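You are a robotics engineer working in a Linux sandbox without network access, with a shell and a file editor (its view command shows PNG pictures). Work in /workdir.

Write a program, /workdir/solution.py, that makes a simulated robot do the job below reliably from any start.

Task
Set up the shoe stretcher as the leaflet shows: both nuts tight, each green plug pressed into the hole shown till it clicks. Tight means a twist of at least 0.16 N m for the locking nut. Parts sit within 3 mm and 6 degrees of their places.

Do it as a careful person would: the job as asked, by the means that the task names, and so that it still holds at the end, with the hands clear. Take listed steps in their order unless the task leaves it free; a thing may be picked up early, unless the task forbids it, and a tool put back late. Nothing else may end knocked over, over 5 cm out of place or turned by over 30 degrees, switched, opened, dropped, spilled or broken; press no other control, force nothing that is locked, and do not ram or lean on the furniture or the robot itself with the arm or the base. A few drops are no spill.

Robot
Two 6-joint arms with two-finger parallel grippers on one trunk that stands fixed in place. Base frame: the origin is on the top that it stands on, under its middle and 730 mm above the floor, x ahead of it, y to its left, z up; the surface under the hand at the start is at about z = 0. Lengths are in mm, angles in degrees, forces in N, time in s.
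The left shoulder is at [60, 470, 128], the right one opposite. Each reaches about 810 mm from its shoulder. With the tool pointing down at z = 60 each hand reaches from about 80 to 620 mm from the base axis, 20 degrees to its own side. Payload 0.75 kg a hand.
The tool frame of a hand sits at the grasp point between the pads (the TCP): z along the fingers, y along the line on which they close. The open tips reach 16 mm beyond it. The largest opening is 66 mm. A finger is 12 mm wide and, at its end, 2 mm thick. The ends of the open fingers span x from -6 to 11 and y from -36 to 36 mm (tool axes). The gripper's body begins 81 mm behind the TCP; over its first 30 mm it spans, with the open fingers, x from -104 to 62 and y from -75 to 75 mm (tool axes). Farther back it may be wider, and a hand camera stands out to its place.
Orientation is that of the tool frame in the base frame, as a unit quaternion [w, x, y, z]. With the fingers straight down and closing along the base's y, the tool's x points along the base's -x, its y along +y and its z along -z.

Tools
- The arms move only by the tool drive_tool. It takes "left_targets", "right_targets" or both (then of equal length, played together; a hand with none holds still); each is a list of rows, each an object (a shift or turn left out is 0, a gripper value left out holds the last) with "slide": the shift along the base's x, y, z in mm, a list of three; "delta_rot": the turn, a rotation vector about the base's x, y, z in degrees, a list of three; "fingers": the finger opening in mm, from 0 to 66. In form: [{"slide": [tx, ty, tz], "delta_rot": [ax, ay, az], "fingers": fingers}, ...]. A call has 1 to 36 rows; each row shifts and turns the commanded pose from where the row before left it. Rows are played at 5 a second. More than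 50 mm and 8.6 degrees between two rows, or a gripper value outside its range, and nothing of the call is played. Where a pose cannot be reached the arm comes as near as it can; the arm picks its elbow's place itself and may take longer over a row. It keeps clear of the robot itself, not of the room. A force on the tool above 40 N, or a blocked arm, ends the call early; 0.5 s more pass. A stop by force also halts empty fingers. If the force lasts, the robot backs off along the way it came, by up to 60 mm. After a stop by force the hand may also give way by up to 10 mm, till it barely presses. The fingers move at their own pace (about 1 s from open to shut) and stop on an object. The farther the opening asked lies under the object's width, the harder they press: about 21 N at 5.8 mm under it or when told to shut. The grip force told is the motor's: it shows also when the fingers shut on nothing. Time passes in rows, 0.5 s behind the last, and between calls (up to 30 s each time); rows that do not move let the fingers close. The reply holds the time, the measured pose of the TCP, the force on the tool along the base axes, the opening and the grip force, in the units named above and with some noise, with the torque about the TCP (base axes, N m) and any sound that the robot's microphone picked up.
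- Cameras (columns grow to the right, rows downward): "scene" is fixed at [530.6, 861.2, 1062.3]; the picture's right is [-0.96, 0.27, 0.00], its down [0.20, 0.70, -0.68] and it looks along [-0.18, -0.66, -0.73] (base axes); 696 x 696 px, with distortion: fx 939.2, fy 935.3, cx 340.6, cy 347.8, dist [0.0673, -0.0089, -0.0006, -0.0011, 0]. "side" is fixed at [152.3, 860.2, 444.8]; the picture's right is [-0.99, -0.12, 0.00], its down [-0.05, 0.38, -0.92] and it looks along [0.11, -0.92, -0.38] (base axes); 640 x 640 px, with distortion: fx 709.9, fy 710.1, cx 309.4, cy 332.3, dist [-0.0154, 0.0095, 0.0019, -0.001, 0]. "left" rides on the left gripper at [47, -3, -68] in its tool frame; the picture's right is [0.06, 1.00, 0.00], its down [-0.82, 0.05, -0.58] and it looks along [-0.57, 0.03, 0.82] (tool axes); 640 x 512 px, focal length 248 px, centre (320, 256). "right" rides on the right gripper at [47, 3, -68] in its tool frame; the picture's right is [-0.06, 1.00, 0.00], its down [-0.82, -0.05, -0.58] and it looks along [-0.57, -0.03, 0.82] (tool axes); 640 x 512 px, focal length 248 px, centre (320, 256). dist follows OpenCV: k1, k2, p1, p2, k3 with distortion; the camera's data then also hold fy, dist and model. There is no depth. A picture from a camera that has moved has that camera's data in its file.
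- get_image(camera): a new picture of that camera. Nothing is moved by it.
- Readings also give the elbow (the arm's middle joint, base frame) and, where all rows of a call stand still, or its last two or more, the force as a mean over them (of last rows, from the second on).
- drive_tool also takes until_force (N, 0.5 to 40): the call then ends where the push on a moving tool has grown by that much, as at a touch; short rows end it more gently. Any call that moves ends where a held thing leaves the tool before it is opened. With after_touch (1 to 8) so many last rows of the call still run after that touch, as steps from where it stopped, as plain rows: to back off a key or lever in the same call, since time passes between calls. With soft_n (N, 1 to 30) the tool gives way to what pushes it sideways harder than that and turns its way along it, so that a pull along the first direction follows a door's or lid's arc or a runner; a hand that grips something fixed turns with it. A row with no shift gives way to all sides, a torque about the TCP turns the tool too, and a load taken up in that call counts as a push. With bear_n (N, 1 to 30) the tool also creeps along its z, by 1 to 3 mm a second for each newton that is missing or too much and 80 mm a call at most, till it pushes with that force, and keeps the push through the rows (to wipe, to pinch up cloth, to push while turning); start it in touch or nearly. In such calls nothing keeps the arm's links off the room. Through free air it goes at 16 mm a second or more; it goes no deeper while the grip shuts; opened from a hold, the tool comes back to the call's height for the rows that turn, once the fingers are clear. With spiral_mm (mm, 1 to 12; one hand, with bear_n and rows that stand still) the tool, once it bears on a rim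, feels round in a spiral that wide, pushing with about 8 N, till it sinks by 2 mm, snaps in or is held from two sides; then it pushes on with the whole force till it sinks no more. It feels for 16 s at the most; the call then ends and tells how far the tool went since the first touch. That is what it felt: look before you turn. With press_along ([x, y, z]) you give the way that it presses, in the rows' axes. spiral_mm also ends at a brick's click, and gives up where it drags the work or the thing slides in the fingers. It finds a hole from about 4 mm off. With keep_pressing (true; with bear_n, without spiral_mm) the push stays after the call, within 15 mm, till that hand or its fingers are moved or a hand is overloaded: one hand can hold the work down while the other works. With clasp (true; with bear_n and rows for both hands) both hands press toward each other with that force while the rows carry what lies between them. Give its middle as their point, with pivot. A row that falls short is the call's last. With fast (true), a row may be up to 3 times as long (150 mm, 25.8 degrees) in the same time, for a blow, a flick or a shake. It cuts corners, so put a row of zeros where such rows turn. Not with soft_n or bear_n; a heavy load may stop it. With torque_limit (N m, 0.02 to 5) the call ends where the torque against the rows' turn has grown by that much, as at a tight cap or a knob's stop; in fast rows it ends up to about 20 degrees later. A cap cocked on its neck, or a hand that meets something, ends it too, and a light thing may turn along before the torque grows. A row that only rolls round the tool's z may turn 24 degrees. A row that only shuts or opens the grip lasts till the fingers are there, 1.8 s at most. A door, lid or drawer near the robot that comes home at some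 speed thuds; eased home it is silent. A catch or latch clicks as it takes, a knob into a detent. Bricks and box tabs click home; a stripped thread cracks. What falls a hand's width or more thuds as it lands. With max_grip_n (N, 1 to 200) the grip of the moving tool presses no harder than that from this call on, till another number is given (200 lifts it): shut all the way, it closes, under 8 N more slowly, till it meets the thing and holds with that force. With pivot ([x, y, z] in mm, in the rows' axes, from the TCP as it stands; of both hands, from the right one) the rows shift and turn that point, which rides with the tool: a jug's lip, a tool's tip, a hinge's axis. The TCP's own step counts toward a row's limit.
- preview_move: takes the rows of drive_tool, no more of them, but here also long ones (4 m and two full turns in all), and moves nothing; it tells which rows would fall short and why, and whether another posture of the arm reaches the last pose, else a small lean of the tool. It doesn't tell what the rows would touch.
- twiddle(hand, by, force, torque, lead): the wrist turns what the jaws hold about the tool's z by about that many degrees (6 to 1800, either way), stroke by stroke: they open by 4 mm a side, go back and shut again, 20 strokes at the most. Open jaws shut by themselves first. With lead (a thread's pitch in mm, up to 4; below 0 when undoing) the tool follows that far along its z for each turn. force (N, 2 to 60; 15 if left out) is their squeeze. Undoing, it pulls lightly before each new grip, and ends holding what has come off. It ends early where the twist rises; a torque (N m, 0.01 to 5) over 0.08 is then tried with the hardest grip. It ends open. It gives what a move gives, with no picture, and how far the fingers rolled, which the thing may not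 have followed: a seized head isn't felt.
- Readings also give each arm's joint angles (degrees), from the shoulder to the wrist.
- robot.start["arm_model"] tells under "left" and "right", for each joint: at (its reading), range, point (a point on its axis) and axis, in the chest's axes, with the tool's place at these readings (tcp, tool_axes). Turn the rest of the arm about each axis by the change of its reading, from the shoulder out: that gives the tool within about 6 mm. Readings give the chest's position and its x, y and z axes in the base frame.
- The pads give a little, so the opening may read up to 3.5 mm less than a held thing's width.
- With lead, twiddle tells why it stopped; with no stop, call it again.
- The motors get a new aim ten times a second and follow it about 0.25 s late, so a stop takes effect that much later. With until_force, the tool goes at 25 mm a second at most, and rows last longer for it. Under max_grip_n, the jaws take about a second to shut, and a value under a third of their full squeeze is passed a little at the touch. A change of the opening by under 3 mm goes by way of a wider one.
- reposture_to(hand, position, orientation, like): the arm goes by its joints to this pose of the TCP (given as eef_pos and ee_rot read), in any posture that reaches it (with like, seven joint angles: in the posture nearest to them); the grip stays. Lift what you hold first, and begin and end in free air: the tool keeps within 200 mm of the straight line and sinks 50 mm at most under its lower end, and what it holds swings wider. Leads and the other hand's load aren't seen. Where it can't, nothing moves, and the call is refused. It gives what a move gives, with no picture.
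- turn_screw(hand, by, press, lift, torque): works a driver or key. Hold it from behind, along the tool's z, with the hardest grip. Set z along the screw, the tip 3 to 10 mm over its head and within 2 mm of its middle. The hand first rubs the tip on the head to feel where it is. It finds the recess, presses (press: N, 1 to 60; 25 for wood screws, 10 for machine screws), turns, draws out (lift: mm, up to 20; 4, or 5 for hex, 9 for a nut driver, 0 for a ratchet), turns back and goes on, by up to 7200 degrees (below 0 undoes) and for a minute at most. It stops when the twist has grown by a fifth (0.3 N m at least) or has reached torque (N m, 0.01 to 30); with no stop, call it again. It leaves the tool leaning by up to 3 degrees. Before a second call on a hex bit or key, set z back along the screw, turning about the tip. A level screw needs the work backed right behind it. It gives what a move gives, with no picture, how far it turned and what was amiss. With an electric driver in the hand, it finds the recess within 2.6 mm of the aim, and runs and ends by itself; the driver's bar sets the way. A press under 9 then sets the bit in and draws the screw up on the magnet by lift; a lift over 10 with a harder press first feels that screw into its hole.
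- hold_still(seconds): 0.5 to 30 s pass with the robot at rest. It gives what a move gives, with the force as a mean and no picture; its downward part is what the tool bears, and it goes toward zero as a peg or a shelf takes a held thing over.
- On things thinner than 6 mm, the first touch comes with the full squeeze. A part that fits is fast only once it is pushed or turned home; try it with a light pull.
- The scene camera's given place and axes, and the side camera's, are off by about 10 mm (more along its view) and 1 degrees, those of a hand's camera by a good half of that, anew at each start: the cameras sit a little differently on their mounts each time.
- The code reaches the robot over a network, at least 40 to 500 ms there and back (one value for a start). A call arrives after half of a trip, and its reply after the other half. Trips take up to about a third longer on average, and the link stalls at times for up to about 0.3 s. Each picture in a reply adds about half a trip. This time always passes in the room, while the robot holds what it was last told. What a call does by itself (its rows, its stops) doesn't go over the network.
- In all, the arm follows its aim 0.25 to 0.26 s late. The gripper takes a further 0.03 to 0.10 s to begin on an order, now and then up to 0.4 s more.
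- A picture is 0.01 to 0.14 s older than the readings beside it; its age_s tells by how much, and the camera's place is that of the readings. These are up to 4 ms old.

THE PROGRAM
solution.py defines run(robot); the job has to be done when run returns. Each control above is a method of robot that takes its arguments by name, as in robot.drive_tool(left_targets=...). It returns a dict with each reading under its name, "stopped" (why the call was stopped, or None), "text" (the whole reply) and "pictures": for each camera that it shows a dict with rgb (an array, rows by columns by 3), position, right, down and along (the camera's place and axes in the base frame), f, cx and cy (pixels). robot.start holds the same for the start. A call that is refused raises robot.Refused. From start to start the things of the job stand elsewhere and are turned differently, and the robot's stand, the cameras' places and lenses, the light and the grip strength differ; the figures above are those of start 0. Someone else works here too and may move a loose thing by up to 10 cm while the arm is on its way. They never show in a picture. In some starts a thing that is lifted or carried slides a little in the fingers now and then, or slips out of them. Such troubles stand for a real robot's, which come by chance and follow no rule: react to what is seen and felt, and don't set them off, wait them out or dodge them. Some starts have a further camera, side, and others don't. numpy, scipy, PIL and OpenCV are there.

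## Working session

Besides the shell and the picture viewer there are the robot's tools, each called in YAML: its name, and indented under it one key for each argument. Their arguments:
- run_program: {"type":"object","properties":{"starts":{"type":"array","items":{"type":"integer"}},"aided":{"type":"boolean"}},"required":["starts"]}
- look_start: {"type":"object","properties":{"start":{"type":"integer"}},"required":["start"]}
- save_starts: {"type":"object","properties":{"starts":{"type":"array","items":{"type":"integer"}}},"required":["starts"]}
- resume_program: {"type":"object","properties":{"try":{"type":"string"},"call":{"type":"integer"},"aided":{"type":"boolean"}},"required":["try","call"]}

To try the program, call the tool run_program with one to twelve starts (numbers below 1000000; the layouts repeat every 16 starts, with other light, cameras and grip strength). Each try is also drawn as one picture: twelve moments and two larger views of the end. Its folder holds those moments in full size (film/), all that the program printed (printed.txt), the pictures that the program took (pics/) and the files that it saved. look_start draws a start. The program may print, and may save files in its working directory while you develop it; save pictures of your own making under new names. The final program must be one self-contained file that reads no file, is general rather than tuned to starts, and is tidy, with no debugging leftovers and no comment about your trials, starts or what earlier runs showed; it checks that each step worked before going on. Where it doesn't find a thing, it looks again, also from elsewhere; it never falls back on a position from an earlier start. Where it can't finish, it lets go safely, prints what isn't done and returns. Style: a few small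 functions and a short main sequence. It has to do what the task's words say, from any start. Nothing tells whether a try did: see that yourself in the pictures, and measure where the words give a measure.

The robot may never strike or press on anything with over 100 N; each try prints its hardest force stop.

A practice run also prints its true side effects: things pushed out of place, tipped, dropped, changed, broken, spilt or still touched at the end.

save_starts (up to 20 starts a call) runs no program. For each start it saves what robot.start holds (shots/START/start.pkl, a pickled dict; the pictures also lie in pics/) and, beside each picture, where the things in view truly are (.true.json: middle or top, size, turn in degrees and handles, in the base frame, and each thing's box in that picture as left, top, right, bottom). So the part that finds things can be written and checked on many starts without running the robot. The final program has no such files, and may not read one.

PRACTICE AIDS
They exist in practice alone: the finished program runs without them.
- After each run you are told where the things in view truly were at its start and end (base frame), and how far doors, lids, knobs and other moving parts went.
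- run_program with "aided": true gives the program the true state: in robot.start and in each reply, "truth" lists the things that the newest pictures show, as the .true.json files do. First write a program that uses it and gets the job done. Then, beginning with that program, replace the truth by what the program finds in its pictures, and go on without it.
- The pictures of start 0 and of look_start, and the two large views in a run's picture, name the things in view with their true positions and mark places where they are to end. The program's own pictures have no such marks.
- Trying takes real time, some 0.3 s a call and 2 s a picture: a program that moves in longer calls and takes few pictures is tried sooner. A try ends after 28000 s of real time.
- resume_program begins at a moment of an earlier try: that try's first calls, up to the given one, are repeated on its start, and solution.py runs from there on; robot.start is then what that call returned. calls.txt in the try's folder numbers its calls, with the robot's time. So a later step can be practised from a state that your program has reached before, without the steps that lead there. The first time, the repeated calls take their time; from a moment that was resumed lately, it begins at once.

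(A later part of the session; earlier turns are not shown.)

```bash
cd /workdir && cat src/c_shapes.py src/d_kin.py src/e_arm.py
```

```text
# ---------------------------------------------------------------- the shapes of things

def box(x0, x1, y0, y1, z0, z1, chamfer=0.0):
    c = chamfer
    return np.array([*itertools.product((x0, x1), (y0, y1), (z0, z1 - c)),
                     *itertools.product((x0 + c, x1 - c), (y0 + c, y1 - c), (z1,))], float)


def circle(radius, z, sides=20):
    angles = np.linspace(0, 2 * np.pi, sides + 1)
    return np.c_[radius * np.cos(angles), radius * np.sin(angles), np.full(sides + 1, z)]


def lathe(profile, sides=20):
    return np.vstack([circle(radius, z, sides)[1:] for radius, z in profile])


def along_edges(solids, spacing):
    """Points about `spacing` apart on the edges of convex pieces."""
    points = np.vstack([np.linspace(*solid.ends.swapaxes(0, 1), 24).reshape(-1, 3) for solid in solids])
    return points[np.unique(np.rint(points / spacing), axis=0, return_index=True)[1]]


def station_shape(y):
    wedge = [(x, y + side * half, z) for x, half in ((-60, 2.7), (-20.5, 7)) for side in (1, -1) for z in (40, 48.5)]
    return [Solid(box(-99, 133, y - 39.7, y + 39.7, 28, 40), YELLOW, 60),
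            Solid(box(85, 105, y - 5.8, y + 5.8, 40, 78, 2)),
            Solid(lathe([(4, 78), (4, 93), (3, 94)], 12) + [95, y, 0]),
            Solid(box(-70, -20, y + 20, y + 28, 40, 48, 2)),
            Solid(box(-70, -20, y - 28, y - 20, 40, 48, 2)),
            Solid(wedge, YELLOW, 60),
            Solid(lathe([(3.8, -20), (3.8, 50)], 8)[:, [2, 0, 1]] + [0, y, 44.5], DARK)]


BED = [Solid(box(-140, 140, -135, 135, 12, 28, 2), BLUE), *station_shape(72), *station_shape(-72)]
RACK_HOLES = [(-110, y) for y in (240, 300, -240, -300)]
BOARD = [Solid(box(-125, -95, y - 50, y + 50, 12, 22), YELLOW) for y in (270, -270)]
BOARD += [Mark(circle(4, 22, 12) + [x, y, 0], Z, DARK) for x, y in RACK_HOLES]
BOARD += [Mark([(x, -406, 12), (x, 406, 12)], Z, BLUE, 88, (0, 0, 12)) for x in (152, -152)]
BOARD += [Mark([(-152, y, z), (152, y, z)], facing * y * Y, BLUE, 89, (0, 0, z)) for y in (406, -406) for z, facing in ((12, -1), (24, 1))]
FURNITURE = np.array([(-155, 155, -420, 420, 12), (-155, 155, 406, 420, 24), (-155, 155, -420, -406, 24),
                      (-125, -95, 220, 320, 22), (-125, -95, -320, -220, 22), (-140, 140, -135, 135, 28),
                      *[(x0, x1, y - half, y + half, top) for y in (72, -72) for x0, x1, half, top in
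                        ((-99, 133, 40, 40), (-70, -20, 28, 48), (-20, 50, 4, 48), (85, 105, 6, 94))]], np.float32)
GRID = np.stack(np.meshgrid(np.arange(-450, 400, 2.0), np.arange(-750, 750, 2.0), indexing="ij"), -1)
FLOOR = np.max([top * ((GRID > (x0, y0)) & (GRID < (x1, y1))).all(-1) for x0, x1, y0, y1, top in FURNITURE], 0)


def cells_of(points):
    """The rows and columns of the grid's cells under the points."""
    index = np.rint((np.asarray(points)[..., :2] - GRID[0, 0]) / 2).astype(int)
    return tuple(np.moveaxis(np.clip(index, 0, np.subtract(FLOOR.shape, 1)), -1, 0))


def heel_shape(tint):
    """The origin lies under the slot, and the round side points along x."""
    arc = np.radians(np.linspace(-90, 90, 9))
    plan = np.r_[[(-32, 25.6), (-32, -25.6)], np.c_[4.1 + 27.9 * np.cos(arc), 25.6 * np.sin(arc)]]
    points = [(1.8 + scale * x, scale * y, z) for z, scale in ((0, 0.965), (5.6, 1.01), (29, 0.96), (40, 0.805)) for x, y in plan]
    slot = [(10.5 * a, 6.3 * b, 40) for a, b in ((1, 1), (1, -1), (-1, -1), (-1, 1), (1, 1))]
    return [Solid(points, tint, 50), Mark(slot, Z, DARK, inside=(0, 0, 40))]


def toe_holes(length, bulge):
    """The far and the near hole."""
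    return np.array([(-43, 16 * bulge, 40.6), (-85, 16 * bulge, 33)]) - [(0, 0, 1.3), (0, 0, 3)] * np.array(length < 130)


def toe_shape(length, bulge, tint):
    """The origin lies at the foot of the back end of the flat side, and the toe points along -x."""
    ribs = [(0, 31.1, 51.7), (0.12, 33.8, 49), (0.25, 36.2, 44.7), (0.4, 37.7, 41.6), (0.55, 38, 38.7), (0.7, 35.6, 34.3),
            (0.82, 30.4, 30), (0.92, 22.4, 25.6), (0.97, 14.3, 22.6), (1, 6.8, 17.6)]
    section = [(0, 0), (0, 1), (0.32, 1), (0.65, 0.953), (0.867, 0.828), (0.962, 0.657), (1, 0.29), (0.99, 0)]
    points = [(-length * along, bulge * width * a, height * b) for along, width, height in ribs for a, b in section]
    return [Solid(points, tint, 50)] + [Mark(circle(5.7, 0, 12) + hole, Z, DARK, 50) for hole in toe_holes(length, bulge)]


NUT = [Solid(lathe([(14.7, 4.5), (14.7, 14), (13.5, 16)], 24), PLAIN, 50), Solid(lathe([(8.2, 0), (8.2, 4.5)], 12), YELLOW),
       Mark(circle(6.7, 16.2), Z, YELLOW), Mark(circle(4.4, 16.2), Z, DARK),
       Mark(circle(8.2, 0), -Z, YELLOW), Mark(circle(4.4, 0), -Z, DARK)]
PLUG = [Solid(lathe([(9.9, 6.8), (9.9, 15.4), (9.1, 17.3), (7, 20.2), (3, 21.8)]), GREEN, 70),
        Solid(lathe([(2.9, 0), (2.9, 7)], 10))]

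FINGER_EDGE = np.array([(17.4, 18.1, -25), (8.6, 1, 16.3), (8.6, 0, 16.3), (-1.5, 0, 16.3), (-23.6, 6.2, -45)])
FINGER_PIECES = [np.r_[FINGER_EDGE, [(-1.5, 1, 16.3), (-23.6, 27, -45), (19, 5, -32), (19, 21, -32)]],
                 np.array([(x, y, z) for x, z in ((18, -28), (29, -40), (32, -52), (27, -66), (-30, -66), (-24, -45))
                           for y in (5 - (z + 28) / 10, 21 - (z + 28) / 2.2)]),
                 box(-30, 27, 8, 42, -81, -62)]


def finger_edges(opening):
    lines = []
    for side in (1, -1):
        line = (FINGER_EDGE + [0, opening / 2, 0]) * [1, side, 1]
        inside = np.array([0, side * (opening / 2 + 14), -30])
        lines += [Mark(part, (1, 0, -1), DARK, 170, inside) for part in (line[:2], line[2:])]
    return lines


def finger_clouds(opening):
    return [(piece + [0, opening / 2, 0]) * [1, side, 1] for piece in FINGER_PIECES for side in (1, -1)]


# ---------------------------------------------------------------- the arms' joints

UPPER_ARM, FOREARM, HAND = np.array([59.55, 0, 300]), 300.0, 199.7
LOWEST, HIGHEST = np.array([[-174, -101, 16, -174, -103, -174], [174, 68, 175, 174, 124, 174]], float)


class Chain:
    """The six joints of one arm: waist, shoulder, elbow, forearm roll, wrist pitch and wrist roll."""

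    def __init__(self, side):
        self.side, self.shoulder = side, np.array([60, 470.0 * side, 128])
        self.axes = np.array([-side * Z, Y, Y, -side * Z, Y, -side * Z])
        self.links = np.array([self.shoulder, (0, 0, 0), UPPER_ARM, FOREARM * Z, (0, 0, 0), (0, 0, 0)])

    def tool(self, angles):
        steps = [shift(*link) @ turn(axis, angle) for link, axis, angle in zip(self.links, self.axes, angles)]
        return functools.reduce(np.matmul, steps) @ shift(z=HAND)

    def angles(self, tool, least_bend=0):
        """The joint angles that come nearest to a pose, or to a stack of poses, with the elbow up."""
        x, y, z = np.moveaxis(tool[..., :3, 3] - HAND * tool[..., :3, 2] - self.shoulder, -1, 0)
        upper, crook = np.linalg.norm(UPPER_ARM), np.arctan2(UPPER_ARM[0], UPPER_ARM[2])
        stretch = (x * x + y * y + z * z - upper ** 2 - FOREARM ** 2) / (2 * upper * FOREARM)
        bend = np.arccos(np.clip(stretch, -1, np.cos(np.radians(least_bend))))
        waist, elbow = np.arctan2(y, x), bend + crook
        shoulder = np.arctan2(np.hypot(x, y), z) - crook - np.arctan2(FOREARM * np.sin(bend), upper + FOREARM * np.cos(bend))
        forearm = Rotation.from_euler("ZY", np.stack([waist, shoulder + elbow], -1)).as_matrix()
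        wrist = np.swapaxes(forearm, -1, -2) @ tool[..., :3, :3]
        roll, spin = np.arctan2(wrist[..., 1, 2], wrist[..., 0, 2]), np.arctan2(wrist[..., 2, 1], -wrist[..., 2, 0])
        pitch = np.arccos(np.clip(wrist[..., 2, 2], -1, 1))
        return np.degrees(np.stack([waist, shoulder, elbow, roll, pitch, spin], -1)) * self.axes.sum(1)


# ---------------------------------------------------------------- one arm, steered in the bed's frame

DOWN = turn(Y, 180)
FRICTION = np.array([0.1, 0.55, 0.27, 0.18, 0.17, 0.1])
PASSING = slice(20, 26)
CREAM = np.array([190, 180, 160])


class Trouble(Exception):
    """A step went wrong in a way that calls for a fresh look."""


def droop(angles):
    """How many degrees each joint sinks under the arm's weight."""
    upper, fore, hand = np.sin(np.radians(np.cumsum(angles[..., [1, 2, 4]], -1) + [11, 0, 0])).T
    return np.stack([0 * hand, 1.05 * upper + 0.45 * fore, 0.45 * fore + 0.2 * hand, 0 * hand, 0.15 * hand, 0 * hand], -1)


def camera_pose(data):
    return pose(Rotation.from_matrix(np.array([data["right"], data["down"], data["along"]]).T).as_matrix(), data["position"])


class Arm:
    """The readings are off by some degrees, so each picture of the bed refines `errors`: the place of the base (6),
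    the joints' offsets (6), the tool's seat (6), the links' bending (2), and offsets that pass with the posture (6)."""

    def __init__(self, robot, name, side):
        self.robot, self.name, self.side, self.chain = robot, name, side, Chain(side)
        self.clicked, self.wanted, self.mishaps = False, np.eye(4), []
        self.read(robot.start)
        self.told_mount = inv(self.chain.tool(self.angles)) @ camera_pose(robot.start["pictures"][name])
        self.mount, self.gain, self.base = self.told_mount, np.ones(3), np.eye(4)
        self.errors, self.looked_from, self.held = np.zeros(26), self.angles, None
        self.covariance = spread_of(25, 25, 1, 0.1, 0.1, 3, *[2.5] * 6, 1, 1, 1, 0.4, 0.4, 0.4, 0.5, 0.5, *[0.15] * 6)
        self.rest()

    def read(self, reply):
        w, x, y, z = reply[self.name + "_ee_rot"]
        told = pose(Rotation.from_quat([x, y, z, w]).as_matrix(), reply[self.name + "_eef_pos"])
        self.angles, self.opening = self.chain.angles(told), reply[self.name + "_opening"]
        self.force, self.twist = reply[self.name + "_force"][2], -told[:3, 2] @ reply[self.name + "_ft_torque"]
        self.squeeze = reply[self.name + "_grasp_force"]
        self.clicked |= "snap" in reply["text"]
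        self.reply = reply  #D

    def offsets(self, angles, errors):
        return errors[6:12] + errors[PASSING] + droop(angles) * [0, errors[18], errors[19], 0, 0, 0]

    def tool_at(self, angles, errors):
        tool = self.chain.tool(angles + self.offsets(angles, errors))
        return self.base @ from_twist(errors[:6]) @ tool @ from_twist(errors[12:18])

    @property
    def tool(self):
        return self.tool_at(self.angles, self.errors)

    @property
    def roll(self):
        return -self.side * self.angles[5]

    @property
    def holding(self):
        return self.opening > 3

    def angles_for(self, tool):
        """The joint readings at which the tool has this pose, or this stack of poses."""
        true = self.chain.angles(inv(self.base @ from_twist(self.errors[:6])) @ tool @ inv(from_twist(self.errors[12:18])), 12)
        return true - self.offsets(true, self.errors)

    def picture(self):
        reply = self.robot.get_image(camera=self.name)
        data = reply["pictures"][self.name]
        self.clicked |= "snap" in reply["text"]
        self.before_picture = self.angles  #D
        self.angles = self.chain.angles(camera_pose(data) @ inv(self.told_mount))
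        return self.mounted(Picture(data, self.gain))

    def mounted(self, picture):
        picture.camera = self.tool @ self.mount
        picture.fingers = picture.covered([apply(inv(self.mount), cloud) for cloud in finger_clouds(self.opening)], 3)
        return picture

    def find_mount(self, picture):
        """Measure from the fingers' edges where the camera sits on the hand. Returns whether they were found."""
        picture.fingers, best = np.zeros_like(picture.fingers), 0
        for offset in itertools.product((0, 8, -8), (0, 8, -8), (0, 13, -13)):
            guess = self.told_mount @ shift(*offset)
            fit = Fit([Sight(picture, finger_edges(self.opening), np.eye(4), inv(guess))],
                      spread_of(8, 8, 8, 0.7, 0.7, 0.7), (30, 15, 8, 5, 3))
            if fit.support > best:
                best, self.mount = fit.support, guess @ inv(fit.correction)
        self.mounted(picture)
        return best > 0.8

    def locate(self, picture, landmarks, screens=()):
        """Refine the arm's errors and the picture's pose from the landmarks; `screens` may hide parts of them."""
        fade = np.ones(26)
        fade[PASSING] = np.exp(-np.linalg.norm(self.angles - self.looked_from) / 25)
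        errors = self.errors * fade
        covariance = self.covariance * np.outer(fade, fade) + np.diag(0.15 ** 2 * (1 - fade ** 2))
        camera = self.tool_at(self.angles, errors) @ self.mount
        slopes = np.array([twist_of(inv(self.tool_at(self.angles, errors + step) @ self.mount) @ camera)
                           for step in np.eye(26) * 0.01]).T / 0.01
        expected = slopes @ covariance @ slopes.T + spread_of(0.3, 0.3, 0.3, 0.08, 0.08, 0.08)
        doubt = np.sqrt(np.trace(expected[:3, :3]) + 20 * np.trace(expected[3:, 3:]))
        reaches = [reach for reach in (30, 18, 10, 6) if reach < 2 * doubt] + [4, 2.5]
        screens = [(piece, inv(camera) @ place) for piece, place in screens]
        fit = Fit([Sight(picture, landmarks, np.eye(4), inv(camera), screens)], expected, reaches)
        if fit.support > 0.5:
            gain = covariance @ slopes.T @ np.linalg.inv(expected)
            errors = errors + gain @ twist_of(fit.correction)
            covariance = covariance - gain @ (expected - np.linalg.inv(np.linalg.inv(expected) + fit.certainty)) @ gain.T
            camera = camera @ inv(fit.correction)
        self.errors, self.covariance, self.looked_from, picture.camera = errors, covariance, self.angles, camera
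        return fit

    def doubt(self, size=1.2):
        """Allow for the bed having been nudged by about so many mm."""
        self.covariance = self.covariance + spread_of(size, size, 0, 0, 0, size / 5, *[0] * 20)

    def find_bed(self, picture):
        """Take the bed's frame from the largest blue patch, and the camera's colours from the board around it."""
        cells = np.stack(np.meshgrid(np.arange(0, 700, 5.0), np.arange(-500, 500, 5.0), [28.0]), -1)[:, :, 0]
        pixels = picture.project(apply(self.base, cells))
        blue = np.where(picture.clear(pixels), traits(picture.sample(pixels)) @ BLUE, np.nan)
        blue = np.nan_to_num(blue - np.nanmean(blue))
        match = cv2.blur(blue, (56, 54)) - 0.5 * cv2.blur(blue, (60, 90))
        middle = cells[np.unravel_index(match.argmax(), match.shape)] * [1, 1, 0]
        guesses = []
        for yaw, x, y in itertools.product((0, -15, 15), (0, -25, 25), (0, -25, 25)):
            guess = copy.copy(self)
            guess.base = inv(shift(*middle) @ shift(x, y) @ turn(Z, yaw))
            guesses.append((guess.locate(copy.copy(picture), BED + BOARD).support, guess.base))
            if guesses[-1][0] > 0.8:
                break
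        support, base = max(guesses, key=lambda guess: guess[0])
        if support < 0.6:
            return False
        self.base = base
        self.locate(picture, BED + BOARD)
        pixels = picture.project([(x, side * y, 12) for x in range(-145, 150, 10) for y in range(150, 220, 10) for side in (1, -1)])
        colours = picture.sample(pixels[picture.clear(pixels)])
        self.gain = CREAM / np.median(colours[colours[:, 2] >= np.median(colours[:, 2])], 0)
        return True

    def rest(self):
        """Have the motors hold the arm where it is. From then on `aim` is the very pose that the robot was told."""
        self.aim, self.lead = np.clip(self.angles - droop(self.angles), LOWEST, HIGHEST), np.zeros(6)
        tool = self.chain.tool(self.aim)
        with contextlib.suppress(self.robot.Refused):
            self.read(self.robot.reposture_to(hand=self.name, position=list(tool[:3, 3]), like=list(np.insert(self.aim, 2, 0)),
                                              orientation=list(np.roll(Rotation.from_matrix(tool[:3, :3]).as_quat(), 1))))

    def play(self, aims, fingers=None, **options):
        """Send the motors through these joint angles, one row each. Returns why the robot stopped, if it did."""
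        for first in range(0, len(aims), 36):
            chunk = aims[first:first + 36]
            tools = [self.chain.tool(angles) for angles in [self.aim, *chunk]]
            rows = [dict(slide=list(step[:3]), delta_rot=list(step[3:])) for step in map(difference, tools, tools[1:])]
            if fingers is not None:
                rows[0]["fingers"] = float(np.clip(fingers, 0, 66))
            try:
                reply = self.robot.drive_tool(**{self.name + "_targets": rows}, **options)
            except self.robot.Refused as refusal:
                self.rest()
                raise Trouble(refusal)
            self.read(reply)
            self.aim = chunk[-1]
            if reply["stopped"] or "out of reach" in reply["text"]:
                self.rest()
                return reply["stopped"] or "out of reach"

    def follow(self, path, pace=1.0, **options):
        """Go through these joint readings, easing in and out, and leading each joint by its friction."""
        start = self.angles
        path = np.clip(np.unwrap([start, *path], period=360, axis=0), LOWEST, HIGHEST)
        path = np.vstack([path[0], *[np.linspace(a, b, int(abs(b - a).max() / 5) + 2)[1:] for a, b in zip(path, path[1:])]])
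        tools = [self.chain.tool(angles) for angles in path]
        steps = np.array(list(map(difference, tools, tools[1:])))
        length = np.r_[0, np.cumsum(np.maximum(np.linalg.norm(steps[:, :3], axis=1) / 40,
                                               np.linalg.norm(steps[:, 3:], axis=1) / 6.5) + 1e-6)]
        count = int(length[-1] / pace + min(2, np.sqrt(3 * length[-1] / pace))) + 1
        speeds = np.minimum(np.minimum(np.arange(1, count + 1), np.arange(count, 0, -1)), 3)
        marks = np.cumsum(speeds) / speeds.sum() * length[-1]
        rows = np.array([np.interp(marks, length, joint) for joint in path.T]).T
        bias = self.aim + droop(start) - start - self.lead
        aims, lead = [], self.lead
        for row, step in zip(rows, np.diff([start, *rows], axis=0)):
            lead = np.clip(lead + 12 * step, -FRICTION, FRICTION)
            aims.append(row - droop(row) + lead + bias * np.exp(-np.linalg.norm(row - start) / 25))
        stopped = self.play(aims + aims[-1:] * int(length[-1] > 0.5), **options)
        if not stopped:
            self.lead = lead
        return stopped

    def line(self, goal, pace=1.0, **options):
        """Move the tool straight to a pose."""
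        start = self.tool
        step = difference(start, goal)
        count = int(max(np.linalg.norm(step[:3]) / 15, np.linalg.norm(step[3:]) / 5)) + 1
        return self.follow(self.angles_for(np.array([moved(start, step * k / count) for k in range(1, count + 1)])), pace, **options)

    def swing_to(self, goal, **options):
        """Move by the joints to a pose."""
        return self.follow(np.linspace(self.angles, self.angles_for(goal), 4)[1:], **options)

    def settle(self, held, goal, tolerance=1.5):
        """Bring a pose that rides with the tool to a goal. Returns whether it got about there."""
        for _ in range(3):
            self.line(goal @ inv(held), 0.6)
            error = difference(self.tool @ held, goal)
            if abs(error[2]) < tolerance and np.linalg.norm(error[:2]) < 3:
                break
        self.nudge(held, goal, 0.8, 2)
        return np.linalg.norm(difference(self.tool @ held, goal)) < 6

    def nudge(self, held, goal, tolerance, tries):
        """Bring a riding pose over the goal by the wrist alone, which moves the tool in finer steps than the arm."""
        def error_at(angles):
            return difference(self.tool_at(angles, self.errors) @ held, goal)[[0, 1, 5]]

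        for _ in range(tries):
            error = error_at(self.angles)
            if np.linalg.norm(error[:2]) < tolerance and abs(error[2]) < 0.8:
                break
            slopes = np.array([error - error_at(self.angles + step) for step in np.eye(6)[3:]]).T
            self.follow([self.angles + np.r_[0, 0, 0, np.clip(np.linalg.solve(slopes, error), -2, 2)]])

    def lower(self, held, goal, height, force):
        """Sink by the shoulder until a riding pose is so high over the goal, or the tool bears with that force.
        The wrist keeps it over the goal. Returns the height that it got to."""
        for _ in range(30):
            gap = (self.tool @ held - goal)[2, 3]
            note("      lower", difference(goal, self.tool @ held).round(1), "F %.1f" % self.force)  #D
            if gap < height + 0.5 or self.force > force:
                break
            if self.force < 12:
                self.nudge(held, goal, 0.6, 3)
            if self.follow([self.angles + np.clip((gap - height) / 9, 0.15, 0.3) * np.eye(6)[1]]):
                break
        gap = (self.tool @ held - goal)[2, 3]
        note("      lowered %.1f" % gap, state(self))  #D
        if self.force > 10:
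            self.rest()
        return gap

    def grip(self, opening, force=200):
        return self.play([self.aim] * 2, opening, max_grip_n=force)

    def spin(self, angle, step):
        """Roll the tool about its own z, by so many degrees a row, and let it come to rest."""
        rows = int(np.ceil(abs(angle) / step))
        shares = np.minimum(np.arange(1, rows + 2) / rows, 1)
        stopped = self.play([self.aim - self.side * np.eye(6)[5] * angle * share for share in shares])
        if stopped:
            raise Trouble(stopped)

    def steady(self, held, goal):
        """Bring a riding pose to a goal for good: rolling to and fro shakes the joints free of their friction."""
        for _ in range(3):
            error = difference(self.tool @ held, goal)[:3]
            note("      steady", -error.round(1), self.lead)  #D
            if np.linalg.norm(error / (2.2, 2.2, 3.2)) < 1 and not self.lead.any():
                break
            change = 0.6 * (self.angles_for(goal @ inv(held)) - self.angles) * [1, 1, 1, 1, 1, 0] - self.lead
            self.lead = np.zeros(6)
            self.play([self.aim + change - self.side * np.eye(6)[5] * roll for roll in 23 * np.r_[0:6, 6:-1:-1, 0]])
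```

```bash
cd /workdir && cat src/f_find.py src/g_plan.py
```

```text
# ---------------------------------------------------------------- finding the parts

class Grip:
    """A way to pinch a part: at a point where it is so wide `across`, with the fingers opened so far around it and
    their tips passing the point by `overlap`. `cost` tells how much less handy it is than the best way."""

    def __init__(self, point, width, opening, overlap, cost=0, across=Y):
        self.point, self.width, self.opening, self.overlap, self.cost, self.across = point, width, opening, overlap, cost, across


class Kind:
    """A kind of part. `looks` are the colour that gives it away, its body's tint, how much of that it shows at least,
    and the least support at which it counts as seen. `lean` is the tool's lean that shows it best when it is held."""

    def __init__(self, name, shape, looks, grips, count=1, lean=0):
        self.name, self.shape, self.body, self.count, self.round = name, shape, shape[0], count, count > 1
        self.sign, self.tint, self.least, self.needed = looks
        self.grips, self.lean = grips, lean
        self.skin = along_edges([piece for piece in shape if piece.planes is not None], 4)
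        self.points = np.vstack([piece.points for piece in shape])
        self.middle = (self.body.points.min(0) + self.body.points.max(0)) / 2
        self.size = np.ptp(self.body.points, axis=0).max()
        on_end = X if self.middle[0] > -10 else -X
        self.ups = [turn(Y, angle)[:3, 2] for angle in (0, 90, 180, 45, 135)] if self.round else [Z, on_end, Y, -Y, -Z]

    def resting(self, up, yaw, place):
        """The pose in which it lies on a place."""
        T = turn(Z, yaw) @ swing(up, Z) @ shift(*-self.middle)
        return shift(*place) @ shift(z=-apply(T, self.points)[:, 2].min()) @ T


class Thing:
    """A part of some kind at some pose. `support` tells how well it fits the pictures that it was last seen in."""

    def __init__(self, kind, pose, support=0.0, edges=0):
        self.kind, self.pose, self.support, self.middle = kind, pose, support, apply(pose, kind.middle)
        self.seen, self.score, self.tilt = support > kind.needed, (support - kind.needed) * edges, angle_between(pose[:3, 2], Z)

    def fitted(self, pictures, spread, reaches, others=()):
        """The part as the pictures show it, if it is off by about so many mm and degrees and others may hide it."""
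        kind, about = self.kind, shift(*self.middle)
        sights = [Sight(picture, kind.shape, inv(picture.camera) @ about, inv(about) @ self.pose,
                        [(other.kind.body, inv(picture.camera) @ other.pose) for other in others], 250) for picture in pictures]
        fit = Fit(sights, spread_of(*spread), reaches)
        found = about @ fit.correction @ inv(about) @ self.pose
        pixels = [picture.project(apply(found, kind.middle + 0.7 * (kind.body.points - kind.middle))) for picture in pictures]
        colours = np.vstack([picture.sample(uv)[picture.clear(uv)] for picture, uv in zip(pictures, pixels)])
        coloured = len(colours) > 0 and np.percentile(traits(colours) @ kind.tint, 60) > kind.least
        return Thing(kind, found, fit.support if coloured and fit.count > 15 else 0.0, fit.count)

    def squared(self):
        """The same round part with its y axis level, and upright, on its side or upside down if it nearly is."""
        tilt = 90 * round(self.tilt / 90) if abs(self.tilt - 90 * round(self.tilt / 90)) < 7 else self.tilt
        yaw = heading(self.pose[:3, 2]) if tilt % 180 else 0
        return Thing(self.kind, shift(*self.middle) @ turn(Z, yaw) @ turn(Y, tilt) @ shift(*-self.kind.middle), self.support)

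    def covers(self, point, margin):
        """Whether a point lies over or under the part."""
        corners = apply(self.pose, self.kind.points)[:, :2].astype(np.float32)
        return cv2.pointPolygonTest(cv2.convexHull(corners), tuple(map(float, point[:2])), True) > -margin


def heel_kind(wood, tint, least):
    grips = [Grip((0, 0, 18), 52, 66, 8), Grip((0, 0, 28), 51, 59, 6, 2), Grip((-18, 0, 20), 40, 56, 8, across=Z)]
    return Kind(f"{wood} heel block", heel_shape(tint), (tint, tint, least, 0.7), grips)


def toe_kind(wood, tint, least, length, bulge):
    x = -0.43 * length
    grips = [Grip((x, 18.5 * bulge, 26), 37.5, 56, 6), Grip((x, 18.2 * bulge, 31), 37, 45, 5, 2),
             Grip((-63, 18.5 * bulge, 19.5), 39, 58, 6, across=Z)]
    name = f"{'long' if length > 130 else 'short'} {wood} toe block"
    return Kind(name, toe_shape(length, bulge, tint), (tint, tint, least, 0.7), grips)


PALE_BLOCKS, DARK_BLOCKS = ([heel_kind(*wood), toe_kind(*wood, 140, -side), toe_kind(*wood, 120, side)]
                            for wood, side in ((("pale", PALE, 0.05), 1), (("dark", RED, 0.14), -1)))
NUTS = Kind("locking nut", NUT, (BRASS, DARK, -0.015, 0.5), [Grip((0, 0, 10), 29, 44, 5), Grip((0, 0, 10), 29, 37, 4, 2)], 2)
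PLUGS = Kind("plug", PLUG, (GREEN, GREEN, 0.12, 0.72), [Grip((0, 0, 12.5), 20, 35, 3.5), Grip((0, 0, 12.5), 20, 27, 3, 2)], 4, -15)
FAMILIES = [DARK_BLOCKS, PALE_BLOCKS, [PLUGS], [NUTS]]
WEDGES = [piece.points for piece in BED if piece.tint == YELLOW and piece.points[:, 2].max() > 45]


def heights_with(things):
    """The heights of the furniture and of these parts, over the grid."""
    heights = FLOOR
    for thing in things:
        points, layers = apply(thing.pose, thing.kind.skin), np.zeros_like(FLOOR)
        for level in np.linspace(points[:, 2].min(), points[:, 2].max() - 2, 12):
            cells = np.transpose(cells_of(points[points[:, 2] >= level])[::-1]).astype(np.int32)
            cv2.fillConvexPoly(layers, cv2.convexHull(cells), level + 2)
        heights = np.maximum(heights, layers)
    return heights


def patches(kind, pictures, things, heights):
    """Places where the kind's sign stands out, other than on the known things; the clearest first."""
    places = np.dstack([GRID, heights])[60:330]
    cells = places + (10 if kind.round else 22) * Z
    known = WEDGES + [apply(thing.pose, thing.kind.points) for thing in things]
    contrast = np.zeros(cells.shape[:2])
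    for picture in pictures:
        free = copy.copy(picture)
        clouds = [apply(inv(picture.camera), cloud) for cloud in known]
        free.fingers = picture.fingers | picture.covered([cloud for cloud in clouds if cloud[:, 2].min() > 0], 2)
        pixels = free.project(cells)
        seen = (free.clear(pixels) & (unit(cells - free.camera[:3, 3])[..., 2] < -0.55)).astype(np.float32)
        level = np.zeros_like(seen)
        level[seen > 0] = traits(free.sample(pixels)[seen > 0]) @ kind.sign
        near, wide = (cv2.GaussianBlur(level, (0, 0), k) / (cv2.GaussianBlur(seen, (0, 0), k) + 0.05)
                      for k in np.array([1, 2.5]) * (3 if kind.round else 6))
        contrast = np.maximum(contrast, (near - wide) * seen)
    peaks = (contrast > 0.012) & (contrast == cv2.dilate(contrast, np.ones((13, 13))))
    return places[peaks][np.argsort(-contrast[peaks])]


def guesses(kind, ups, picture, place):
    """For each way to lie, the part near the place whose outline best fits the colours."""
    steps = np.linspace(-1, 1, 17) * max(0.4 * kind.size, 14)
    offsets = np.array(list(itertools.product(steps, steps, [0])))
    width = 0.05 * kind.size * picture.f / np.linalg.norm(place - picture.camera[:3, 3]) + 1
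    for up in ups:
        for yaw in range(0, 360, 12 if not kind.round else 360 if abs(up[2]) > 0.99 else 30):
            T = kind.resting(up, yaw, place)
            points, normals, tints = outline(picture, kind.shape, inv(picture.camera) @ T, most=60)
            if len(points) < 10:
                yield Thing(kind, T)
                continue
            pixels = picture.project(apply(T, points) + offsets[:, None])
            change = traits(picture.sample(pixels - width * normals)) - traits(picture.sample(pixels + width * normals))
            change = np.where(tints.any(1), (change * tints).sum(2) / 0.04, np.minimum(abs(change[..., 3]), 0.6))
            score = (np.clip(change, -0.5, 1) * picture.clear(pixels)).mean(1)
            yield Thing(kind, shift(*offsets[score.argmax()]) @ T, score.max())


def views_of(place, radius, pictures):
    """The pictures that show most of a place, the best first."""
    def worth(picture):
        shown = picture.clear(picture.project(np.vstack([circle(k * radius, 15) for k in (0.4, 1)]) + place)).mean()
        sight = picture.camera[:3, 3] - place
        return shown ** 2 * max(unit(sight)[2], 0) * 300 / np.linalg.norm(sight)

    return [picture for picture in sorted(pictures, key=worth, reverse=True) if worth(picture) > 0.15]


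def best_fit(kinds, pictures, place, thorough):
    """The part at the place that best fits the pictures, of any of the kinds; if thorough, also a toppled block."""
    fits = []
    for kind in kinds:
        for ups in [kind.ups] if kind.round else [[up] for up in kind.ups[:5 if thorough else 1]]:
            fits += [guess.fitted(pictures, (8, 8, 6, 10, 10, 10), (6, 4, 2.5) if kind.round else (10, 6, 4, 2.5))
                     for guess in sorted(guesses(kind, ups, pictures[0], place), key=lambda guess: -guess.support)[:3]]
    TRIED.append((place, fits))  #D
    return max((fit for fit in fits if fit.covers(place, 5)), default=Thing(kinds[0], np.eye(4)),
               key=lambda fit: fit.support - 0.06 * (fit.tilt > 30 and not fit.kind.round))


def way_of_lying(kind, pictures, place, others):
    """The round part near the place, lying in the way that best fits close pictures from several sides.
    It rests on the place, unless the pictures together show it clearly higher or lower."""
    fits = [[guess.fitted([picture], (3, 3, 1.5, 8, 8, 8), (6, 4, 2.5), others)
             for guess in guesses(kind, kind.ups, picture, place)] for picture in pictures]
    TRIED.append((place, list(zip(*fits))))  #D
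    best = max(zip(*fits), key=lambda same: sum(fit.score for fit in same))
    lying = max(best, key=lambda fit: fit.score)
    between = Thing(kind, shift(*np.mean([fit.middle for fit in best], 0) - lying.middle) @ lying.pose)
    sunk = between.fitted(pictures, (4, 4, 8, 3, 3, 3), (14, 8, 4, 2.5), others)
    note("      sunk %.2f %.2f" % (lying.support, sunk.support), (sunk.middle - lying.middle).round(1))  #D
    return (sunk if sunk.seen and abs(sunk.middle - lying.middle)[2] > 4.5 else lying).squared()


def missing(kinds, things):
    return [kind for kind in kinds if sum(thing.kind is kind for thing in things) < kind.count]


def search(kinds, pictures, things, thorough=False, under=()):
    """Add to the things those of the kinds that are still missing and show in the pictures, also on the parts `under`."""
    def vacant(point, margin):
        return not any(thing.covers(point, margin) for thing in things if thing not in under)

    doubtful = []
    for place in patches(kinds[0], pictures, [thing for thing in things if thing not in under], heights_with(under))[:25]:
        views = views_of(place, 0.6 * max(kind.size for kind in kinds), pictures)[:2]
        if missing(kinds, things) and views and vacant(place, 5):
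            best = best_fit(missing(kinds, things), views, place, thorough)
            if best.seen and vacant(best.middle, 0):
                (things if best.support > 0.82 else doubtful).append(best)
    for thing in sorted(doubtful, key=lambda thing: -thing.support):
        if missing([thing.kind], things) and vacant(thing.middle, 0):
            things.append(thing)
TRIED = []  #D


# ---------------------------------------------------------------- choosing arms, grasps and places to regrasp

REGRASP = 7


def plate(x0, x1, half, z):
    return [(x, y, z) for x in np.linspace(x0, x1, 4) for y in np.linspace(-half, half, int(half / 8) + 2)]


FINGER = np.vstack([FINGER_EDGE, along_edges([Solid(FINGER_PIECES[0])], 6), *FINGER_PIECES[1:]])
HAND_BODY = np.vstack([plate(-30, 30, 75, -81), plate(-91, -54, 22, -85), plate(-111, -105, 22, -105), plate(30, 62, 10, -62),
                       circle(45, -170, 10), circle(45, -240, 10)])


def hand_points(opening):
    return np.vstack([(FINGER + [0, opening / 2, 0]) * [1, side, 1] for side in (1, -1)] + [HAND_BODY])


def disc(radius):
    return cv2.getStructuringElement(cv2.MORPH_ELLIPSE, (radius + 1, radius + 1))


class Terrain:
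    """The heights of the furniture, the parts, the leaflet, the walls, and the robot's own trunk and feet."""
    MARGINS = (0, 2, 4, 8, 14)

    def __init__(self, things, base):
        x, y = np.moveaxis(GRID, -1, 0)
        heights = np.maximum(heights_with(things), np.minimum(1.4 * (x - 168), 280) * (x > 188) * (abs(y - 30) < 290))
        heights[(x > 380) | (abs(y) > 630)] = 900
        x, y = np.moveaxis((GRID - base[:2, 3]) @ base[:2, :2], -1, 0)
        heights[np.hypot(x - 60, abs(y) - 470) < 95] = 200
        heights[np.hypot(x, y) < 50] = 900
        self.heights = [cv2.dilate(heights.astype(np.float32), disc(margin)) for margin in self.MARGINS]

    def room(self, points):
        """About how far each point is from everything, a rail on the side wall included, up to the widest margin."""
        cells = cells_of(points)
        room = np.max([np.minimum(points[..., 2] - heights[cells], margin) for heights, margin in zip(self.heights, self.MARGINS)], 0)
        return np.minimum(room, np.maximum(565 - abs(points[..., 1]), 225 - points[..., 2]))

    def level_spots(self, radius):
        """In each strip of the table, the middle of the widest level area, if it has at least this radius."""
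        level = cv2.morphologyEx(self.heights[0], cv2.MORPH_GRADIENT, disc(2)) == 0
        free = 2 * cv2.distanceTransform(level.astype(np.uint8), cv2.DIST_L2, 3)
        free = np.minimum(free, radius + 25) * (abs(GRID[..., 0] + 55) < 185) * (self.heights[0] < 20) - abs(GRID[..., 0]) / 100
        strips = [free * (abs(GRID[..., 1] - y) < 35) for y in range(-350, 351, 70)]
        return [np.dstack([GRID, FLOOR]).reshape(-1, 3)[strip.argmax()] for strip in strips if strip.max() > radius]


def strain(arm, tools, opening, terrain, elbow, rise=0):
    """How awkward each of the tool's poses is, counting the way in along the fingers and a rise from it.

    The arm is steadier with its elbow bent by at least so much, and poses near those of its mishaps count as worse.
    What is out of reach or would touch is infinite."""
    shape, tools = tools.shape[:-2], tools.reshape(-1, 4, 4)
    costs = np.full(len(tools), np.inf)
    index = np.flatnonzero((tools[:, 2, 2] < -0.55) & (abs(tools[:, 2, 1]) < 0.4))
    for way in (shift(z=rise) @ tools, tools @ shift(z=-40), tools) if len(index) else ():
        angles = arm.angles_for(way[index])
        inside = (angles > [-150, -95, 28, -120, 22, -163]) & (angles < [150, 64, 165, 120, 120, 163])
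        index, angles = index[inside.all(1)], angles[inside.all(1)]
        if not len(index):
            break
    if len(index):
        points = hand_points(opening)
        room = terrain.room(apply(tools[index], points)) + np.interp(points[:, 2], [-80, -30, 10], [-3, 1, 3])
        lean, list_ = np.degrees(np.arccos(np.minimum(-tools[index, 2, 2], 1))), np.degrees(tools[index, 2, 1])
        shortfalls = [(elbow - angles[:, 2]) / 14, (40 - angles[:, 4]) / 12, lean / 28, abs(list_) / 8, abs(angles[:, 5]) / 300]
        costs[index] = (np.maximum(shortfalls, 0) ** 2).sum(0) + (np.maximum(10 - room, 0) ** 2).sum(1) / 150
        costs[index[room.min(1) < 3.5]] = np.inf
    for mishap in arm.mishaps:
        costs += 3 * np.exp(-(((tools - mishap) / (1, 1, 1, 70)) ** 2).sum((1, 2)))
    return costs.reshape(shape)


def least_strain(arms, tools, opening, terrain, elbow, extra=0):
    """The arm that best takes one of the tool's poses, and how awkward each of them is for it."""
    costs = [strain(arm, tools, opening, terrain, elbow) + extra for arm in arms]
    return min(zip(arms, costs), key=lambda choice: choice[1].min())


def grasps_of(kind, grip):
    """The tool's poses in the part's frame: a row for each way to hold it, with the turns that its symmetry allows."""
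    ways = itertools.product([0] if kind.round else [0, 180], np.arange(-180, 180, 7.5 if kind.round else 5))
    holds = np.array([turn(Y, lean) @ turn(Z, yaw) @ DOWN @ shift(-3.5, 0, grip.overlap - 16.3) for yaw, lean in ways])
    turns = np.array([turn(Z, angle) for angle in (range(0, 360, 15) if kind.round else [0])])
    grasps = shift(*grip.point) @ swing(Y, grip.across) @ turns @ holds[:, None]
    return grasps[[apply(inv(row[0]), kind.points)[:, 2].min() > -52 for row in grasps]]


class Goal:
    """Where a part belongs: in the bed's frame, or in that of the part at another goal. On its way down it meets
    the first edge `clear` mm above that place, and is caught `caught` mm above it."""

    def __init__(self, kind, local, clear=2, caught=0, anchor=None):
        self.kind, self.local, self.clear, self.caught, self.anchor = kind, local, clear, caught, anchor
        self.thing, self.turned, self.tries, self.done = None, 0, 0, False

    @property
    def pose(self):
        return self.anchor.thing.pose @ self.local if self.anchor else self.local

    def near(self, thing):
        return np.linalg.norm(thing.middle - apply(self.pose, self.kind.middle)) < 30

    def holds(self, thing):
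        off = twist_of(inv(self.pose) @ thing.pose)
        if self.kind.round:
            return np.linalg.norm(off[:2]) < 3 and -10 < off[2] < 9 and angle_between(thing.pose[:3, 2], self.pose[:3, 2]) < 15
        return np.linalg.norm(off[:2]) < 2.7 and abs(off[2]) < 2.7 and np.linalg.norm(off[3:]) < 4


def rests(kind, terrain, ups):
    """Poses in which a part can be set down on the table, with one of these axes up."""
    ways = [(up, yaw) for up in ups for yaw in range(0, 360, 30 if not kind.round else 360 if abs(up[2]) > 0.99 else 45)]
    return [kind.resting(*way, spot) for spot in terrain.level_spots(kind.size / 2 + 12) for way in ways]


def plan(arms, thing, goal, others):
    """The next move that brings a part nearer to its goal: the arm, the grip, the grasp, and where to put the part.
    It is set down on the way where it must change hands or be turned over."""
    kind, terrain = thing.kind, Terrain(others, arms[0].base)
    grasps = [grasps_of(kind, grip) for grip in kind.grips]
    grips, ways = [grip for grip, rows in zip(kind.grips, grasps) for _ in rows], np.concatenate(grasps)

    def costs_at(T, elbow, rise=0):
        return np.array([np.concatenate([strain(arm, T @ rows, grip.width + 7 if rise else grip.opening, terrain, elbow, rise)
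                                         + grip.cost / 2 for grip, rows in zip(kind.grips, grasps)]) for arm in arms])

    lean = np.degrees(np.arctan2(ways[:, 0, 2, 0], -ways[:, 0, 2, 2]))
    unhandy = np.where(abs(lean) < (31 if kind.round else 41), ((lean - kind.lean) / 20) ** 2, np.inf) if goal.caught else 0 * lean
    here = costs_at(thing.pose, 45)
    places, costs = [goal.pose], [costs_at(shift(z=6) @ goal.pose, 62, goal.clear) + unhandy[:, None]]
    if (here.min(2) + costs[0].min(2)).min() > REGRASP and np.isfinite(here.min()):
        places += rests(kind, terrain, kind.ups[:3 if kind.round else 2 if angle_between(thing.pose[2, :3], goal.pose[2, :3]) > 30 else 1])
        costs += [costs_at(T, 50) for T in places[1:]]
    each = np.min(costs, 3)
    onward = np.r_[0, np.full(len(places) - 1, np.inf)]
    for _ in range(3):
        holding = (each + onward[:, None, None]).min(0)
        onward[1:] = (each[1:] + holding).min((1, 2)) + REGRASP
    totals = here.min(2) + each + onward[:, None, None]
    if np.isfinite(totals.min()):
        place, arm, way = np.unravel_index(totals.argmin(), totals.shape)
        grasp = ways[way, here[arm, way].argmin()]
        PLANNED[:] = [totals.min(), here[arm, way].min(), each[place, arm, way], lean[way], kind.grips.index(grips[way])]  #D
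        target = copy.copy(goal) if place == 0 else Goal(kind, places[place])
        target.local = target.local @ ways[way, costs[place][arm, way].argmin()] @ inv(grasp)
        return arms[arm], grips[way], grasp, target
PLANNED = []  #D
```

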